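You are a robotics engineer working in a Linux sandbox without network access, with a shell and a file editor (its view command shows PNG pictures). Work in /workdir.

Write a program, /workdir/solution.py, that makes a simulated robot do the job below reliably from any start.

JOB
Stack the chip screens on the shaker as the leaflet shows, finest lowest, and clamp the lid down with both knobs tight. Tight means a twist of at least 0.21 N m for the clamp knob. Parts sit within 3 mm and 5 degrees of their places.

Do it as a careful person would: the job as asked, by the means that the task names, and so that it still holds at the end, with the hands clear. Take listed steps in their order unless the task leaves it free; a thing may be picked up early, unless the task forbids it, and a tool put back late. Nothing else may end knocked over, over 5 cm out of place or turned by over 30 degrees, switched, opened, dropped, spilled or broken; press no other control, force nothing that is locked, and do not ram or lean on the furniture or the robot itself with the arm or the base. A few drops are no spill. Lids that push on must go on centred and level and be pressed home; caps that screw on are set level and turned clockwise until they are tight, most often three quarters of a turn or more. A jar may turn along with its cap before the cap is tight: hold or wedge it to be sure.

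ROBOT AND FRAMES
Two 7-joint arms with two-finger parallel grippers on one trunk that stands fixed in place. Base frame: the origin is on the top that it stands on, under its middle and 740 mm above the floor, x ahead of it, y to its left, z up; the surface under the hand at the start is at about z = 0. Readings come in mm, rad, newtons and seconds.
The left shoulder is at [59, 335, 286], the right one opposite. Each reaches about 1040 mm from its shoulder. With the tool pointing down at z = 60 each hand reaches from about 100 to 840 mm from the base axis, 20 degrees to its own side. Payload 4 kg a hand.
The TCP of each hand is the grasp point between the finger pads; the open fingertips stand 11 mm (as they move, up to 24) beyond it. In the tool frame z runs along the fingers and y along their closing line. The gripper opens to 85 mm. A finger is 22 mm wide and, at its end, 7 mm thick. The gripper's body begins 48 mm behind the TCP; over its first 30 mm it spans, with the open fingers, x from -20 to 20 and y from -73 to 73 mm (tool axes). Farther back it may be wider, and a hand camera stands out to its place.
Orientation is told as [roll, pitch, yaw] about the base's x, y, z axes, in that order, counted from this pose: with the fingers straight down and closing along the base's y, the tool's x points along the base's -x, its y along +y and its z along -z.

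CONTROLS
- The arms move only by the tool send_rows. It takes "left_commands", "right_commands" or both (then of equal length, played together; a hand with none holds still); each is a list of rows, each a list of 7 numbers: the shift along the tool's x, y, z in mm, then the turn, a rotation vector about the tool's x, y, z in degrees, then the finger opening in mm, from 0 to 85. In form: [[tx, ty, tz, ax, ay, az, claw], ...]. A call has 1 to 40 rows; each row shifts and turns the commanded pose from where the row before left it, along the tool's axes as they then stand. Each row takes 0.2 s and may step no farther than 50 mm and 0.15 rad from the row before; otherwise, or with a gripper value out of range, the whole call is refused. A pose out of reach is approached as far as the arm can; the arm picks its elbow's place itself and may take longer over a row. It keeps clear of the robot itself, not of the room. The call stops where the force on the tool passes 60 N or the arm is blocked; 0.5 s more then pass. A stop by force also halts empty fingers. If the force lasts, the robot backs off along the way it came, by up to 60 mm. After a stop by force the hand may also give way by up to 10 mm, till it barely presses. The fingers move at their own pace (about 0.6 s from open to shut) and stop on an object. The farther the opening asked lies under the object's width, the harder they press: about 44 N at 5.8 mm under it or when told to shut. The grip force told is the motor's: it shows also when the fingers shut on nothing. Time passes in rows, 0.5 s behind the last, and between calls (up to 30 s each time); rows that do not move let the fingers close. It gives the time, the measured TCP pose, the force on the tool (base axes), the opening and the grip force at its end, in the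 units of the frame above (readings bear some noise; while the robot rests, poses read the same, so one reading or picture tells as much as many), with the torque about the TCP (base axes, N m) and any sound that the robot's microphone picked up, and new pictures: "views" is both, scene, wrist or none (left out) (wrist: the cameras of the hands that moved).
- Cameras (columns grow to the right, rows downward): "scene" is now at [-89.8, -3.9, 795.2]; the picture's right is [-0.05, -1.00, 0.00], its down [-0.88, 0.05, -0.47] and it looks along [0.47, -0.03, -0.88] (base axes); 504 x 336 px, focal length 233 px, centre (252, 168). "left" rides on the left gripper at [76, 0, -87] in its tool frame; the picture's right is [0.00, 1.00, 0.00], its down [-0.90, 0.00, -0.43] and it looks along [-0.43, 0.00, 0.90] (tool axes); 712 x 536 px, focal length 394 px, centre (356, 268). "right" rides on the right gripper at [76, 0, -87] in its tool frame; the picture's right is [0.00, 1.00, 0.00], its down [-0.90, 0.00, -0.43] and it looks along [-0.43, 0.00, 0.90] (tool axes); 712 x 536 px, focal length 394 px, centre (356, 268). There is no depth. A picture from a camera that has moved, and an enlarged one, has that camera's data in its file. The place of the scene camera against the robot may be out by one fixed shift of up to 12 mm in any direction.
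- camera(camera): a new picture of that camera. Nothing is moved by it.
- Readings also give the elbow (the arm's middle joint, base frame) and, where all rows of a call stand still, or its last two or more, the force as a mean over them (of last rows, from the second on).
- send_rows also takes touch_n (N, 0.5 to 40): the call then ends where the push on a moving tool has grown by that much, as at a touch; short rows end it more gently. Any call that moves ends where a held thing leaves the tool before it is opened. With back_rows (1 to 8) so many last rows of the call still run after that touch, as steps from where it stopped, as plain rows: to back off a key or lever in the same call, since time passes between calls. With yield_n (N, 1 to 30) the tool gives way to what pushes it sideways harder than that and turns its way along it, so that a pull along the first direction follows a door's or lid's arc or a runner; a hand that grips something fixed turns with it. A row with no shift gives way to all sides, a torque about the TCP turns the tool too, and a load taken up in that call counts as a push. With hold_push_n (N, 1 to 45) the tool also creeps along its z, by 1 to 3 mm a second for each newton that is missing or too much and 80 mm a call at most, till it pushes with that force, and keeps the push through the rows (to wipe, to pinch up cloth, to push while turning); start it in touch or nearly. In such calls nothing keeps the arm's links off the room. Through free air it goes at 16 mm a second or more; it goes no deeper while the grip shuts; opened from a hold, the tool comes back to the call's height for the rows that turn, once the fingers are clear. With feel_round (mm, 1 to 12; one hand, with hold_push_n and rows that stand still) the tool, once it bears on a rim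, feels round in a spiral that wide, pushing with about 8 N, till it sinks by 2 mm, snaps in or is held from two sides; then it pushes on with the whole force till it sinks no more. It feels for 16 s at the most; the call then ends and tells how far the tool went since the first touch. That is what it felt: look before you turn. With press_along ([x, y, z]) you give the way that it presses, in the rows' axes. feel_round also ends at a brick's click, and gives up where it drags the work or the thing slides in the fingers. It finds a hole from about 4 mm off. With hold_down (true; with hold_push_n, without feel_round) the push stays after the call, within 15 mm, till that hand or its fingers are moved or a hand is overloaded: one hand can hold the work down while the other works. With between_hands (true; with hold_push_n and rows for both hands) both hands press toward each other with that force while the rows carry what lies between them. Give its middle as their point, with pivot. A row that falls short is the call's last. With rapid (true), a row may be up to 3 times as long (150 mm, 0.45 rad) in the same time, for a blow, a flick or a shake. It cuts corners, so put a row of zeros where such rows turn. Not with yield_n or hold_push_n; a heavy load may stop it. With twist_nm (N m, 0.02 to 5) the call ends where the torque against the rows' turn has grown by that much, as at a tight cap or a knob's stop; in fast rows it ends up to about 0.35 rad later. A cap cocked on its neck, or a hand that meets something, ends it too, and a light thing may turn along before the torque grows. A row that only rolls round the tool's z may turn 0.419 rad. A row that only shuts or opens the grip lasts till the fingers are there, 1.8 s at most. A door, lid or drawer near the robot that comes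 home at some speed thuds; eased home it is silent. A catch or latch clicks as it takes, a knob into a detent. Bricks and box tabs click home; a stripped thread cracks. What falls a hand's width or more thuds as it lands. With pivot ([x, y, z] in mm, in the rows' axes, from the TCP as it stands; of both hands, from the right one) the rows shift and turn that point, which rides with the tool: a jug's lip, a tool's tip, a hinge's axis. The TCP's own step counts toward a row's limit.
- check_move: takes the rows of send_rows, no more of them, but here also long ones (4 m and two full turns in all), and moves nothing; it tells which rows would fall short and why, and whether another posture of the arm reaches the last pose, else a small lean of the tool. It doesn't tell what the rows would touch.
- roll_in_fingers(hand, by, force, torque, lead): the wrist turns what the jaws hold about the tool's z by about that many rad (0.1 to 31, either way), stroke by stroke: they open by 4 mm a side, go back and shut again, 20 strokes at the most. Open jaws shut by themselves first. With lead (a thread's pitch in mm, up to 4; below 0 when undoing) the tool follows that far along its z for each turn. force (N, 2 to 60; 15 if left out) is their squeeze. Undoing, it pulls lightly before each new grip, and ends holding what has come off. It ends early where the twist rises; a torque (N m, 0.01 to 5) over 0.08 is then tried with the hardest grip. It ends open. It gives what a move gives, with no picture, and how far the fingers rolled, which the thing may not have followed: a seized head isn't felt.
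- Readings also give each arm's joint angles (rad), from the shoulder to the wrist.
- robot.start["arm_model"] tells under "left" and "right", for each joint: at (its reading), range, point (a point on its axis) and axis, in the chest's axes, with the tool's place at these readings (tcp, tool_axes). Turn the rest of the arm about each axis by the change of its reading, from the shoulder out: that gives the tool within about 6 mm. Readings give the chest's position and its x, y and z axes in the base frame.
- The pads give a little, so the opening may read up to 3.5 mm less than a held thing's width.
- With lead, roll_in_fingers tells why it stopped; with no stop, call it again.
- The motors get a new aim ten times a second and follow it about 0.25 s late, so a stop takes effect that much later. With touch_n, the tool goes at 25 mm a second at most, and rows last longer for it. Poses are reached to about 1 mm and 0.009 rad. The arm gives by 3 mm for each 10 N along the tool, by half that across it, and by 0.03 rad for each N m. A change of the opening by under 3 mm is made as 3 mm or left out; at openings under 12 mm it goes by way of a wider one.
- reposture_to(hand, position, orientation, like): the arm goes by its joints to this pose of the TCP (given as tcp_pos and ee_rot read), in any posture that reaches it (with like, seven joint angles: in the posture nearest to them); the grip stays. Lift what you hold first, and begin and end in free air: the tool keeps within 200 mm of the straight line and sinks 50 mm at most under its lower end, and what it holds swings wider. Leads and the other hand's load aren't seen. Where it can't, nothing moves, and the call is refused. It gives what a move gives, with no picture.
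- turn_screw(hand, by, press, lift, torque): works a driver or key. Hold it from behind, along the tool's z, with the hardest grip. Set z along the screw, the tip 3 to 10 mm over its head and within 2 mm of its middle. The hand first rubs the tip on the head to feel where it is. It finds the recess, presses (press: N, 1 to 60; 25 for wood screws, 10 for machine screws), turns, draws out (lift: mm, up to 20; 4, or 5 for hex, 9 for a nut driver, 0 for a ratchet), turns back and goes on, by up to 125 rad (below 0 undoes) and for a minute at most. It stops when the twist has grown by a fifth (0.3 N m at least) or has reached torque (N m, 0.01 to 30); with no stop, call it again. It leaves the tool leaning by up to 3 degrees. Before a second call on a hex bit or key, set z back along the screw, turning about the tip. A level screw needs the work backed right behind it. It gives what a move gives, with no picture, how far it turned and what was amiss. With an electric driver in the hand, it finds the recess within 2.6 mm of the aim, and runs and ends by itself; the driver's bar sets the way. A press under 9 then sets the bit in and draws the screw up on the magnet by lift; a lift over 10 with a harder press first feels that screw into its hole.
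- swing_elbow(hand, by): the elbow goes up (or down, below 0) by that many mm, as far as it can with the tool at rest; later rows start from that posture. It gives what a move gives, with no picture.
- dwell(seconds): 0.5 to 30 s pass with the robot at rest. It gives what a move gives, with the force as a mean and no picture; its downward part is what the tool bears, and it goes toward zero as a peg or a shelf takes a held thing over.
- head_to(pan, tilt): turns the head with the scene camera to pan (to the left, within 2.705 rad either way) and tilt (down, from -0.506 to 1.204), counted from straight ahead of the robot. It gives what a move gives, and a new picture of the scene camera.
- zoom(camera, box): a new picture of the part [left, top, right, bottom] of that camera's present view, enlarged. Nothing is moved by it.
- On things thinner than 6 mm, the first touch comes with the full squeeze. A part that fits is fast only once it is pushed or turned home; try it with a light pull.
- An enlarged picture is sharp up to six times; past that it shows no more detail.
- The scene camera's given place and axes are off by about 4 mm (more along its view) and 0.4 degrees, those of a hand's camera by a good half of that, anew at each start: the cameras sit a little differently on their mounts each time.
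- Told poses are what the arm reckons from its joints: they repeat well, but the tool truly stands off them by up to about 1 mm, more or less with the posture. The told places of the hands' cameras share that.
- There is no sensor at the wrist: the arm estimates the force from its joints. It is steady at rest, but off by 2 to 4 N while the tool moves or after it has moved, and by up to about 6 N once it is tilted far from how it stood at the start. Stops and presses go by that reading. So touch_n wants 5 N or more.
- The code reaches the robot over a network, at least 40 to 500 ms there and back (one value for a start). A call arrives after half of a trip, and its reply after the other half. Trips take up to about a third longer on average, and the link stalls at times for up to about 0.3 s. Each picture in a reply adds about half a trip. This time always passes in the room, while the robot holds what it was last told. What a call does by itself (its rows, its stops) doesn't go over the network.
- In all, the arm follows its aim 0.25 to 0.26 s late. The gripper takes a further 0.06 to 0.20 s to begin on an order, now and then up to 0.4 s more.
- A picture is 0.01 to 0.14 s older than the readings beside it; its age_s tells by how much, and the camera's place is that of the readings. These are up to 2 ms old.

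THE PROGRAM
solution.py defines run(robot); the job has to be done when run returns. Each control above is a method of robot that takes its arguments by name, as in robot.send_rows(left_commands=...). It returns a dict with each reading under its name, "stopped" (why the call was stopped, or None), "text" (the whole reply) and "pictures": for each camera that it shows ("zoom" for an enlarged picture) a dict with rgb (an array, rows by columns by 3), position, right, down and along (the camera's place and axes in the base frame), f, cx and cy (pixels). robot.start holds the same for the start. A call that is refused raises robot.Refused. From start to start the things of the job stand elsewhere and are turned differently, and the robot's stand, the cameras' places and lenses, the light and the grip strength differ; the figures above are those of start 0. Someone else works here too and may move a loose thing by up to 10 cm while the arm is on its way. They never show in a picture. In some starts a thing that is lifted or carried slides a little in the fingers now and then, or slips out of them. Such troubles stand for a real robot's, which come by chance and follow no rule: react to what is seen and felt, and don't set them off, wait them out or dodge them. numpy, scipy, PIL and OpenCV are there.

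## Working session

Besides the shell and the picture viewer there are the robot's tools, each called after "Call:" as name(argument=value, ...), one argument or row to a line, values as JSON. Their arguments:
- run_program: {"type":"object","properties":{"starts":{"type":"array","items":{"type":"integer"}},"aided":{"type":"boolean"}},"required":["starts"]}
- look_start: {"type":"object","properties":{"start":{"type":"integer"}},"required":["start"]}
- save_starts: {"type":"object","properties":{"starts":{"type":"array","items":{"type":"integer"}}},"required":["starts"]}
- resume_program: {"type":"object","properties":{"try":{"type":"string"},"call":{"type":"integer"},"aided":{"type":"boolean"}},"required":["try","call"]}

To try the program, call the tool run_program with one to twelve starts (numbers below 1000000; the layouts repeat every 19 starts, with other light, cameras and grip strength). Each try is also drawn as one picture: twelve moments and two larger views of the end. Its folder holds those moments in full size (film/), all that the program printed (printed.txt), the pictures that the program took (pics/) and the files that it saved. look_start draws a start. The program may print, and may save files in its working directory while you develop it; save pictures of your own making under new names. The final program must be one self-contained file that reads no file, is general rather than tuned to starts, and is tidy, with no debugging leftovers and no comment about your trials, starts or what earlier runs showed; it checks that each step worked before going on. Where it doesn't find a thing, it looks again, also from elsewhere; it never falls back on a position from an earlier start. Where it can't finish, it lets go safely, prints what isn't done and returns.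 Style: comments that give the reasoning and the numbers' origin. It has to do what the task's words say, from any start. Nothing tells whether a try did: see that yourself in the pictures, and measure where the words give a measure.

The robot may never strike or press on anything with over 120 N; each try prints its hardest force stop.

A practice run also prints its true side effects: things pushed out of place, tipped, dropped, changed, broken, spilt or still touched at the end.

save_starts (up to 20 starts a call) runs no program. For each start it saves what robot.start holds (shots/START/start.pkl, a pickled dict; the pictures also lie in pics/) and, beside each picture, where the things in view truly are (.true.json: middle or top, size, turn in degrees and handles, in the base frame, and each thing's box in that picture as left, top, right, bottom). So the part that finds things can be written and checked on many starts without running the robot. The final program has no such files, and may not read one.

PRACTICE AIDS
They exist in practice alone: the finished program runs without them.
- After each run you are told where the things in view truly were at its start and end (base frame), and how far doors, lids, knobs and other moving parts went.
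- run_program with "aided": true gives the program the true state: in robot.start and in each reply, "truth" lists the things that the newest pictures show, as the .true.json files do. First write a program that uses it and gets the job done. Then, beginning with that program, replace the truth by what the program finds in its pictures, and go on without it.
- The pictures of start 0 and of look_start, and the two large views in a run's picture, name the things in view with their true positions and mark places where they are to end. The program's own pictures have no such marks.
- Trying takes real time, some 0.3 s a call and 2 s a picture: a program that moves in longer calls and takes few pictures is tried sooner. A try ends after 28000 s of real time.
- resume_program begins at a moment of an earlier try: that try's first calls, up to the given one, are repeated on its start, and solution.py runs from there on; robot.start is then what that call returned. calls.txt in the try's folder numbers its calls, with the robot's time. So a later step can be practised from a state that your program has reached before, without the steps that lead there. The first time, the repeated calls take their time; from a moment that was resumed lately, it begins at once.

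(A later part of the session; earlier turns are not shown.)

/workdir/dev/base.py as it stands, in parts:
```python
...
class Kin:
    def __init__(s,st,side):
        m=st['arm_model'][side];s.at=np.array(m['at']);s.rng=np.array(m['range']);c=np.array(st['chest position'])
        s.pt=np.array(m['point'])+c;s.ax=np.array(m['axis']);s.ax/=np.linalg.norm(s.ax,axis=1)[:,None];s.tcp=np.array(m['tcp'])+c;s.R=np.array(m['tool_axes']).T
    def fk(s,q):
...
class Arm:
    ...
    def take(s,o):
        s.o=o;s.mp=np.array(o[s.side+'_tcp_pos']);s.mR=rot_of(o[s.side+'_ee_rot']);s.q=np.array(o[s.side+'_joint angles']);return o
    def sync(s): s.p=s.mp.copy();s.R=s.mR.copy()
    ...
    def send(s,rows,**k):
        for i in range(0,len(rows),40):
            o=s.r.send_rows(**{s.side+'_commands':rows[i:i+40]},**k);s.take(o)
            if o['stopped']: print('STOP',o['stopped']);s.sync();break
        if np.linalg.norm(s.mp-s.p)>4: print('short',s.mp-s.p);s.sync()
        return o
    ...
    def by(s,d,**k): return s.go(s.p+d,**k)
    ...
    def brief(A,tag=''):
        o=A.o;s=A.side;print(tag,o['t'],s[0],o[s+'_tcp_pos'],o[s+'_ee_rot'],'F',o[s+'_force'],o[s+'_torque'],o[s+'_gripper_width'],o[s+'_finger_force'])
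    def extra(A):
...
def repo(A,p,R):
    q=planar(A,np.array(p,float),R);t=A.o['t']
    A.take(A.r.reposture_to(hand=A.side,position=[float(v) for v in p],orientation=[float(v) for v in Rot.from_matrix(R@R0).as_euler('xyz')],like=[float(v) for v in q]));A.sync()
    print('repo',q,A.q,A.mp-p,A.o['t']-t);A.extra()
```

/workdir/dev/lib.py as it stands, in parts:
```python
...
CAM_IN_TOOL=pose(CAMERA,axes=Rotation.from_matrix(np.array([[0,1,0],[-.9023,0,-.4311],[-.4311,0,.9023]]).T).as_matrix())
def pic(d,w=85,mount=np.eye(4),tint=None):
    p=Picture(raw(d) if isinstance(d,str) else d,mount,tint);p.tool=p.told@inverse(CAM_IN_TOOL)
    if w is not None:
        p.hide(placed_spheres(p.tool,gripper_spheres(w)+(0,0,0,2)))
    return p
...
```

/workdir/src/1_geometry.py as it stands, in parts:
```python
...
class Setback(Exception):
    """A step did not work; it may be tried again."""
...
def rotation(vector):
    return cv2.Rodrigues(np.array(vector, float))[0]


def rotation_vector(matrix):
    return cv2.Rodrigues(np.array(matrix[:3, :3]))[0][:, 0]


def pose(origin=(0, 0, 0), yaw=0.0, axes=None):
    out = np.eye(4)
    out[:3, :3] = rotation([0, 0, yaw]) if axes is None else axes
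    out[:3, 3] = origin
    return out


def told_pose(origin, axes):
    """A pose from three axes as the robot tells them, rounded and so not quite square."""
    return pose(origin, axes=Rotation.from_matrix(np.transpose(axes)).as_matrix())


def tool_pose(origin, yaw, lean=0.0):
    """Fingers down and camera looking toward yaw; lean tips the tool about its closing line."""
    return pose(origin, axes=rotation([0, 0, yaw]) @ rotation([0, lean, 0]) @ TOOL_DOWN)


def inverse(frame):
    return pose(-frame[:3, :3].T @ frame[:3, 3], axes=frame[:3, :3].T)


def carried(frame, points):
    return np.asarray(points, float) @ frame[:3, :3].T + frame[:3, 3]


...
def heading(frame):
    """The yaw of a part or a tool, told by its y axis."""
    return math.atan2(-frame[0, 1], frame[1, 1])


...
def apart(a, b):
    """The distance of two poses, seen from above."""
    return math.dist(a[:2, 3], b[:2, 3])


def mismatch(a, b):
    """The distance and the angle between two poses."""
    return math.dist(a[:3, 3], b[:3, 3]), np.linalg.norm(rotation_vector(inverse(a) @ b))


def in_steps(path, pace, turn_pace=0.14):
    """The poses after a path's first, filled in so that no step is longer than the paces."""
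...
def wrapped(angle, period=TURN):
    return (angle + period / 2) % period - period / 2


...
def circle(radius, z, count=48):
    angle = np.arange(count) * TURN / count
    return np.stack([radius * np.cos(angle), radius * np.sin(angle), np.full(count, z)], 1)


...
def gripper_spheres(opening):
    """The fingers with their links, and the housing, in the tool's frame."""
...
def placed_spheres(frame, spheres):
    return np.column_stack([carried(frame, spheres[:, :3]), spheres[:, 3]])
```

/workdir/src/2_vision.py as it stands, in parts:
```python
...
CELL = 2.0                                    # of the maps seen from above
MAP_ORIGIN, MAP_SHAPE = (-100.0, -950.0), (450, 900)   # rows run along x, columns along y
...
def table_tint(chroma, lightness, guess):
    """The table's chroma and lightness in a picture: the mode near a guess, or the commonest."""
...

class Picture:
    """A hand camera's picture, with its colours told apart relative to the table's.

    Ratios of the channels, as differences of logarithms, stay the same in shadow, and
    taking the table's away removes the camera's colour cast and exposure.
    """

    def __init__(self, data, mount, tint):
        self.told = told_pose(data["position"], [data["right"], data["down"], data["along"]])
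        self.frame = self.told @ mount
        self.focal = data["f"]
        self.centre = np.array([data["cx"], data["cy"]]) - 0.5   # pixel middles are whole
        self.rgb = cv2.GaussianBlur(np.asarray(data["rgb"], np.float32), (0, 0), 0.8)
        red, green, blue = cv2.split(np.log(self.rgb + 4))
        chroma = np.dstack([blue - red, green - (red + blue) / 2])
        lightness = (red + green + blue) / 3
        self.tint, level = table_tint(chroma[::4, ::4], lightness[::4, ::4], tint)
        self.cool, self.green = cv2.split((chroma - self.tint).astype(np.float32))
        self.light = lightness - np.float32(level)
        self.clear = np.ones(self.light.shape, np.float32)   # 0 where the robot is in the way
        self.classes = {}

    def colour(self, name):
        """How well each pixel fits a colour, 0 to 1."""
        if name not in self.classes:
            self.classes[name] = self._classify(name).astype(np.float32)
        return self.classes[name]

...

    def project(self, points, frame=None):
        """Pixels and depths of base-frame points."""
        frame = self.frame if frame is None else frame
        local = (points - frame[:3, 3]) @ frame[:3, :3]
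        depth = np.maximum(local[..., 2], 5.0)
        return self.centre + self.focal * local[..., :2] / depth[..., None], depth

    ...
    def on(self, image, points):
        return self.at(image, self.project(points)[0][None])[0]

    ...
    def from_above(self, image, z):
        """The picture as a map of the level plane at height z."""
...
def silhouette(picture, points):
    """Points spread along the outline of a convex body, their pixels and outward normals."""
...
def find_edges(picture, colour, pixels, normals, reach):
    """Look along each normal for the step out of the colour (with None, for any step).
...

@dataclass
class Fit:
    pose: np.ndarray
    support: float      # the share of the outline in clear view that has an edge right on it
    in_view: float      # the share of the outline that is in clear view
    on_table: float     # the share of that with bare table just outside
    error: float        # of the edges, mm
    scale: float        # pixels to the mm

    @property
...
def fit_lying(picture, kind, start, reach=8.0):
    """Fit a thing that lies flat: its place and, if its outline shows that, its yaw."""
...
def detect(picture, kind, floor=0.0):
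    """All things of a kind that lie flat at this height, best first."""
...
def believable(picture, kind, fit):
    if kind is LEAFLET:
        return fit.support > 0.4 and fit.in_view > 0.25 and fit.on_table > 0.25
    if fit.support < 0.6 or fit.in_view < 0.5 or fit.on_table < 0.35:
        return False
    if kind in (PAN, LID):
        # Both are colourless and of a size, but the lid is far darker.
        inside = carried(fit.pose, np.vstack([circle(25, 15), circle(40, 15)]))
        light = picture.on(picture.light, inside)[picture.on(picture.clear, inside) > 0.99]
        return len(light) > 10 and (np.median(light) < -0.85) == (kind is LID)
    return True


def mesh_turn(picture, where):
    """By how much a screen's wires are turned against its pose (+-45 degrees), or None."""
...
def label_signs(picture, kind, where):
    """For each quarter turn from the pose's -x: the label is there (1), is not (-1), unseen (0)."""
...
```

```bash
cd /workdir; cat > src/3_arms.py <<'E'


# ---------------------------------------------------------------- the arms

class Chain:
    """An arm's joints, and the postures that its controller puts them in."""

    def __init__(self, start, side):
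        model = start["arm_model"][side]
        chest = told_pose(start["chest position"], start["chest axes"])
        self.at = np.array(model["at"])
        self.limits = np.array(model["range"]) + (0.05, -0.05)
        self.limits[3, 0] = 0.3   # a nearly straight elbow moves wildly
        self.points = carried(chest, model["point"])
        axes = np.array(model["axis"]) @ chest[:3, :3].T
        self.axes = axes / np.linalg.norm(axes, axis=1, keepdims=True)
        self.tool = chest @ told_pose(model["tcp"], model["tool_axes"])
        self.shoulder = self.points[1]
        self.upper, self.lower = np.linalg.norm(np.diff(self.points[[1, 3, 5]], axis=0), axis=1)

    def forward(self, joints):
        """The tool's pose, and a point and a direction of each joint's axis."""
        turn, shift = np.eye(3), np.zeros(3)
        points, axes = np.empty((7, 3)), np.empty((7, 3))
        for k, angle in enumerate(joints - self.at):
            points[k], axes[k] = turn @ self.points[k] + shift, turn @ self.axes[k]
            turn = turn @ rotation(self.axes[k] * angle)
            shift = points[k] - turn @ self.points[k]
        return pose(shift, axes=turn) @ self.tool, points, axes

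    def reach(self, joints, goal, moving=1.0, rounds=5):
        """The nearest joints that put the tool at the goal, or None."""
        for _ in range(rounds):
            tool, points, axes = self.forward(joints)
            # The controller weighs 300 mm like 1 rad and changes the joints least.
            miss = np.append((goal[:3, 3] - tool[:3, 3]) / 300, rotation_vector(goal @ inverse(tool)))
            if np.abs(miss).max() < 0.002:
                return joints
            slopes = np.vstack([np.cross(axes, tool[:3, 3] - points).T / 300, axes.T]) * moving
            step = slopes.T @ np.linalg.solve(slopes @ slopes.T + 1e-5 * np.eye(6), miss)
            joints = joints + step / max(1, np.abs(step).max() / 0.5)
        return None

    def allowed(self, joints):
        return joints is not None and np.all((joints > self.limits[:, 0]) & (joints < self.limits[:, 1]))

    def upright(self, goal):
        """The joints for a pose with the elbow straight above the arm's line, or None."""
        wrist = carried(goal, (0, 0, -WRIST)) - self.shoulder
        cosine = (wrist @ wrist - self.upper ** 2 - self.lower ** 2) / (2 * self.upper * self.lower)
        if not -0.85 < cosine < 0.97:
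            return None
        bend = math.acos(cosine)
        lift = (math.atan2(math.hypot(*wrist[:2]), wrist[2])
                - math.atan2(self.lower * math.sin(bend), self.upper + self.lower * cosine))
        swing = math.atan2(wrist[1], wrist[0]) * self.axes[0, 2]
        joints = np.array([swing, lift, 0, bend, 0, math.pi - lift - bend, 0])
        tool, _, axes = self.forward(joints)
        joints[6] = wrapped(heading(goal) - heading(tool)) * axes[6, 2]
        joints = self.reach(joints, goal, moving=np.arange(7) != 2, rounds=12)
        return wrapped(joints) if joints is not None and self.allowed(wrapped(joints)) else None

    def elbow(self, joints):
        return self.forward(joints)[1][3]

    def link_spheres(self, joints):
        """The upper arm's far half and the forearm."""
        shoulder, elbow, wrist = self.forward(joints)[1][[1, 3, 5]]
        centres = np.vstack([np.linspace((shoulder + elbow) / 2, elbow, 4), np.linspace(elbow, wrist, 6)[1:]])
        return np.column_stack([centres, np.full(len(centres), 58.0)])


class Hand:
    """One arm with its gripper and its camera."""

    def __init__(self, robot, side):
        self.robot, self.side = robot, side
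        self.chain = Chain(robot.start, side)
        self.lens = Lens()
        self.opening = 85.0
        self.load = None   # the thing in the fingers
        self.grip = None   # its pose in the tool's frame
        self.note(robot.start)
        # At rest the hand is drawn back and up over its own shoulder, its camera inward.
        outward = math.copysign(1, self.chain.shoulder[1])
        self.rest = tool_pose((230, 400 * outward, 520), -QUARTER * outward)

    def note(self, reply):
        turn = Rotation.from_euler("xyz", reply[self.side + "_ee_rot"]).as_matrix()
        self.now = pose(reply[self.side + "_tcp_pos"], axes=turn @ TOOL_DOWN)
        self.joints = np.array(reply[self.side + "_joint angles"])
        self.width = reply[self.side + "_gripper_width"]
        self.force = np.array(reply[self.side + "_force"])

    def call(self, control, **arguments):
        try:
            reply = getattr(self.robot, control)(**arguments)
        except self.robot.Refused as refusal:
            raise Setback(f"{control} was refused: {refusal}") from None
        self.note(reply)
        return reply

    def spheres(self, joints=None):
        """The arm's bulk, as it stands or with these joints."""
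        joints = self.joints if joints is None else joints
        tool = self.chain.forward(joints)[0]
        return np.vstack([self.chain.link_spheres(joints), placed_spheres(tool, WRIST_SPHERES),
                          placed_spheres(tool, gripper_spheres(self.width))])

    def rows(self, poses):
        """Counted from the pose as read, so that errors of earlier moves do not add up."""
        rows = []
        for before, after in zip([self.now, *poses], poses):
            step = inverse(before) @ after
            rows.append([*step[:3, 3].tolist(), *np.degrees(rotation_vector(step)).tolist(), self.opening])
        return rows

    def move(self, path, pace=40.0, **options):
        """Go through these poses, at so many mm a row.  Gives why it stopped, if it did."""
        while True:
            poses = in_steps([self.now, *path], pace)
            now, path = poses[:39], poses[39:]
            # A still row at the end lets the arm come to rest before it is read.
            rows = self.rows(now + now[-1:])
            stopped = self.call("send_rows", **{self.side + "_commands": rows}, **options)["stopped"]
            if stopped or not path:
                return stopped

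    def go(self, *path, pace=40.0):
        """A move through free air."""
        stopped = self.move(path, pace)
        if stopped:
            raise Setback(f"the {self.side} hand was stopped: {stopped}")
        distance, angle = mismatch(self.now, path[-1])
        if distance > 10 or angle > 0.08:
            raise Setback(f"the {self.side} hand fell {distance:.0f} mm short")

    def settle(self, goal):
        """Go to a pose and take out what the arm misses it by."""
        for _ in range(4):
            distance, angle = mismatch(self.now, goal)
            if distance < 0.3 and angle < 0.004:
                return
            self.go(goal, pace=15)

    def lower(self, goal, pace, touch):
        """Go down gently.  Gives how far above the goal a touch of so many newtons ended it."""
        stopped = self.move([goal], pace, touch_n=touch)
        if stopped and "force" not in stopped:
            raise Setback(f"the {self.side} hand was stopped: {stopped}")
        return self.now[2, 3] - goal[2, 3]

    def set_opening(self, opening):
        self.opening = float(opening)
        self.call("send_rows", **{self.side + "_commands": self.rows([self.now] * 3)})

    def can_follow(self, path):
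        """The robot's own verdict, which knows its bulk better than the spheres do."""
        rows = self.rows(in_steps([self.now, *path], 400, 1.0)[:40])
        return f"{self.side} hand would fall short" not in self.robot.check_move(**{self.side + "_commands": rows})

    def reposture(self, goal, joints):
        orientation = Rotation.from_matrix(goal[:3, :3] @ TOOL_DOWN).as_euler("xyz")
        stopped = self.call("reposture_to", hand=self.side, position=goal[:3, 3].tolist(),
                            orientation=orientation.tolist(), like=joints.tolist())["stopped"]
        if stopped:
            raise Setback(f"the {self.side} arm was stopped: {stopped}")
E
cat > src/4_world.py <<'E'


# ---------------------------------------------------------------- what stands where

@dataclass(eq=False)
class Thing:
    kind: Kind
    pose: np.ndarray = None      # None while it is not known
    last: np.ndarray = None      # where it was before it went missing
    scale: float = 0.0           # of the picture that gave its pose, pixels to the mm
    state: str = "loose"         # loose, held or placed
    squared: bool = False        # its pose's axes run along its wires
    votes: np.ndarray = field(default_factory=lambda: np.zeros(4))   # see label_signs

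    def lose(self):
        if self.pose is not None:
            self.last = self.pose
        self.pose, self.scale, self.state = None, 0.0, "loose"
        self.forget_label()

    def forget_label(self):
        self.squared, self.votes = False, np.zeros(4)

    @property
    def label_known(self):
        """Seen on the pose's -x, or seen not to be on any of the other three sides."""
        return self.squared and (self.votes[0] > 0 or np.all(self.votes[1:] < 0))

    def read_label(self, picture):
        turn = mesh_turn(picture, self.pose)
        if turn is not None:
            if self.squared and abs(turn) > 0.15:
                self.forget_label()
            self.pose, self.squared = self.pose @ pose(yaw=turn), True
        if self.squared:
            votes = self.votes + label_signs(picture, self.kind, self.pose)
            quarter = int(votes.argmax())
            self.pose, self.votes = self.pose @ pose(yaw=quarter * QUARTER), np.roll(votes, -quarter)


def gap_to(solids, frame, spheres):
    """The least distance from any of the spheres to any of a body's solids."""
    local = carried(inverse(frame), spheres[:, :3])
    turned = np.column_stack([np.hypot(local[:, 0], local[:, 1]), local[:, 2]])
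    least = math.inf
    for low, high in solids:
        points = local if len(low) == 3 else turned
        beyond = np.maximum(np.maximum(low - points, points - high), 0)
        least = min(least, np.min(np.sqrt(np.einsum("ij,ij->i", beyond, beyond)) - spheres[:, 3]))
    return least


class World:
    """All that has been seen: the shaker, the leaflet, the parts and the table's extent."""

    def __init__(self):
        self.shaker, self.leaflet = Thing(SHAKER), Thing(LEAFLET)
        self.things = [Thing(kind) for kind in KINDS for _ in range(kind.count)]
        self.leaflet_score = 0.0
        self.bare = np.zeros(MAP_SHAPE, bool)   # where bare table has been seen
        # The hands start out in free air over this stretch; beyond it there may be walls.
        self.far, self.right, self.left = 560.0, -520.0, 520.0

    def loose(self, kind):
        return [thing for thing in self.things if thing.kind is kind and thing.state == "loose"]

    def standing(self):
        return [thing for thing in (self.shaker, self.leaflet, *self.things)
                if thing.pose is not None and thing.state != "held"]

    def take_in(self, picture):
        self.bare |= picture.from_above(picture.colour("table") * picture.clear, 0) > 0.5
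        if self.shaker.pose is None:
            self.shaker.pose = next((fit.pose for fit in detect(picture, SHAKER) if fit.in_view > 0.9), None)
        if self.shaker.pose is not None:
            self.follow_leaflet(picture)
            self.measure_table()
        for kind in KINDS:
            for thing in self.loose(kind):
                if thing.pose is not None:
                    self.follow(thing, picture)
            missing = [thing for thing in self.loose(kind) if thing.pose is None]
            for fit in detect(picture, kind) if missing else ():
                if missing and self.vacant(kind, fit.pose):
                    thing = missing.pop()
                    thing.pose, thing.scale = fit.pose, fit.scale
        for thing in self.things:
            if thing.kind.labelled and thing.state == "loose" and thing.pose is not None:
                thing.read_label(picture)

    def follow(self, thing, picture):
        """Measure a thing anew where it should be, or find that it is gone from there."""
        outline = carried(thing.pose, thing.kind.outline)
        if picture.on(picture.clear, outline).mean() < 0.5:
            return
        fit = fit_lying(picture, thing.kind, thing.pose)
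        if believable(picture, thing.kind, fit):
            if apart(fit.pose, thing.pose) > 12:
                thing.forget_label()
            if fit.scale * fit.in_view ** 2 > 0.7 * thing.scale or apart(fit.pose, thing.pose) > 12:
                thing.pose, thing.scale = fit.pose, fit.scale * fit.in_view ** 2
            return
        inset = 1 - 2 / np.abs(thing.kind.outline).max(0).clip(6)
        within = carried(thing.pose, thing.kind.outline * (*inset[:2], 1))
        if picture.on(picture.colour("table") * picture.clear, within).mean() > 0.45:
            thing.lose()

    def follow_leaflet(self, picture):
        """Keep the best fit; only those that show a side edge tell where the sheet ends."""
        fits = [] if self.leaflet.pose is None else [fit_lying(picture, LEAFLET, self.leaflet.pose)]
        if self.leaflet_score < 0.35:
            fits += detect(picture, LEAFLET)
        for fit in fits:
            score = fit.support ** 2 * fit.in_view
            if score > self.leaflet_score and apart(fit.pose, self.shaker.pose) < 450:
                self.leaflet.pose, self.leaflet_score = fit.pose, score

    def measure_table(self):
        """There is no wall over table that has been seen, nor short of the easel's back."""
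        rows = slice(*(int((x - MAP_ORIGIN[0]) / CELL) for x in (150, 500)))
        seen = MAP_ORIGIN[1] + CELL * np.flatnonzero(self.bare[rows].mean(0) > 0.35)
        self.right, self.left = seen.min(initial=self.right), seen.max(initial=self.left)
        if self.leaflet.pose is not None:
            self.far = self.leaflet.pose[0, 3] + EASEL_DEPTH + 10

    def vacant(self, kind, where, margin=-3.0, skip=None):
        """Whether a part could lie there, clear of everything else."""
        points = np.vstack([kind.outline, kind.outline * (0.5, 0.5, 1), [(0, 0, kind.height)]])
        spheres = placed_spheres(where, np.column_stack([points, np.full(len(points), 3.5)]))
        return where[0, 3] > 0 and self.clearance(spheres, skip) > margin

    def all_bare(self, where, radius):
        cells = np.vstack([circle(r, 0)[:, :2] for r in np.arange(0, radius + 1, 6)]) + where[:2, 3]
        rows, columns = ((cells - MAP_ORIGIN) / CELL).clip(0, np.array(MAP_SHAPE) - 1).astype(int).T
        return self.bare[rows, columns].mean() > 0.97

    def clearance(self, spheres, skip=None, fixed=True):
        """The least distance from the spheres to the things, the walls and the robot's stand."""
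        x, y, z, radius = spheres.T
        least = np.min([self.far - x, self.left - y, y - self.right] - radius)
        bodies = [(thing.kind.solids, thing.pose, thing.kind.radius * 1.4)
                  for thing in self.standing() if thing is not skip]
        if fixed:
            bodies += [(STAND_SOLIDS, pose(), 100)] + [(COLUMN_SOLIDS, pose((60, y, 0)), 50) for y in (-330, 330)]
        for solids, frame, reach in bodies:
            top = frame[2, 3] + max(high[-1] for _, high in solids)
            near = (np.hypot(x - frame[0, 3], y - frame[1, 3]) < reach + radius + 40) & (z < top + radius + 40)
            if near.any():
                least = min(least, gap_to(solids, frame, spheres[near]))
        return least
E
python3 - <<'E'
s=open('/workdir/src/2_vision.py').read()
s=s.replace('''class Picture:''','''@dataclass
class Lens:
    """How a hand's camera differs from what the robot tells of it."""
    mount: np.ndarray = field(default_factory=pose)   # in the told camera's frame
    zoom: float = 1.0                                 # true over told focal length
    tint: np.ndarray = None                           # of the table in its last picture


class Picture:''')
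s=s.replace("def __init__(self, data, mount, tint):","def __init__(self, data, lens):")
s=s.replace('''        self.frame = self.told @ mount
        self.focal = data["f"]
''','''        self.told_focal = data["f"]
        self.use(lens)
''')
s=s.replace("self.tint, level = table_tint(chroma[::4, ::4], lightness[::4, ::4], tint)","self.tint, level = table_tint(chroma[::4, ::4], lightness[::4, ::4], lens.tint)")
s=s.replace('''    def colour(self, name):''','''    def use(self, lens):
        self.frame, self.focal = self.told @ lens.mount, self.told_focal * lens.zoom

    def colour(self, name):''')
s=s.replace('''    def project(self, points, frame=None):
        """Pixels and depths of base-frame points."""
        frame = self.frame if frame is None else frame
        local = (points - frame[:3, 3]) @ frame[:3, :3]''','''    def project(self, points):
        """Pixels and depths of base-frame points."""
        local = (points - self.frame[:3, 3]) @ self.frame[:3, :3]''')
s=s.replace('''    if fit.support < 0.6 or fit.in_view < 0.5 or fit.on_table < 0.35:
        return False
''','''    # A bit of a larger thing's edge can pass for a small one, but not with table all round.
    support, in_view, on_table = (0.7, 0.8, 0.55) if kind.count > 1 else (0.6, 0.55, 0.35)
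    if fit.support < support or fit.in_view < in_view or fit.on_table < on_table:
        return False
''')
s+='''

# ---------------------------------------------------------------- calibration

def calibrate(pictures, shaker):
    """Fit a camera's lens and the shaker's pose to pictures of it from several sides.

    Gives the lens, the shaker's pose and the edges' median misfit in pixels.
    """
    # What each unknown may be off by: the mount's shift and turn, the focal length, and
    # the shaker's x, y and yaw.
    spread = np.array([3, 3, 3, 0.006, 0.006, 0.006, 0.012, 10, 10, 0.05])

    def apply(unknowns):
        change = unknowns * spread
        lens = Lens(pose(change[:3], axes=rotation(change[3:6])), 1 + change[6])
        for picture in pictures:
            picture.use(lens)
        return lens, shaker @ pose((*change[7:9], 0), change[9])

    def misfits(unknowns, sightings):
        frame = apply(unknowns)[1]
        return np.concatenate([np.sum((picture.project(carried(frame, spots))[0] - edges) * normals, 1)
                               for picture, spots, edges, normals in sightings])

    # The large seat ring first; once it fits, the bolts and the rods' tips are near enough.
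    ring, bolts = [(SEAT_RING, "black")], [(bolt, "bare") for bolt in BOLTS]
    unknowns = np.zeros(len(spread))
    for reach, marks, tips in [(10, ring, False), (6, ring, False), (3, ring + bolts, False),
                               (2, ring + bolts, True), (1, ring + bolts, True), (0.5, ring + bolts, True)]:
        frame, sightings = apply(unknowns)[1], []
        for picture in pictures:
            # Only from right above does a rod's tip show as a plain disc.
            above = [(tip, "bare") for tip in ROD_TIPS
                     if tips and apart(picture.frame, frame @ pose(tip.mean(0))) < 8]
            for outline, colour in marks + above:
                spots, pixels, normals = silhouette(picture, carried(frame, outline))
                window = max(2.5, round(reach * picture.focal / picture.project(spots)[1].mean()))
                offsets, found, _ = find_edges(picture, colour, pixels, normals, window)
                if found.mean() > (0.3 if outline is SEAT_RING else 0.8):
                    sightings.append((picture, carried(inverse(frame), spots)[found],
                                      (pixels + normals * offsets[:, None])[found], normals[found]))
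        if len(sightings) < len(pictures):
            raise Setback("the shaker's seat ring does not show")
        unknowns = least_squares(lambda guess: np.append(np.arcsinh(misfits(guess, sightings) * 2) / 2, guess),
                                 unknowns).x
    misfit = np.median(np.abs(misfits(unknowns, sightings)))
    return *apply(unknowns), misfit
'''
open('/workdir/src/2_vision.py','w').write(s)
s=open('/workdir/dev/lib.py').read()
s=s.replace("def pic(d,w=85,mount=np.eye(4),tint=None):","def pic(d,w=85,mount=np.eye(4),tint=None,zoom=1.):").replace("else d,mount,tint)","else d,Lens(mount,zoom,tint))")
open('/workdir/dev/lib.py','w').write(s)
E
```

```text
(no output)
```

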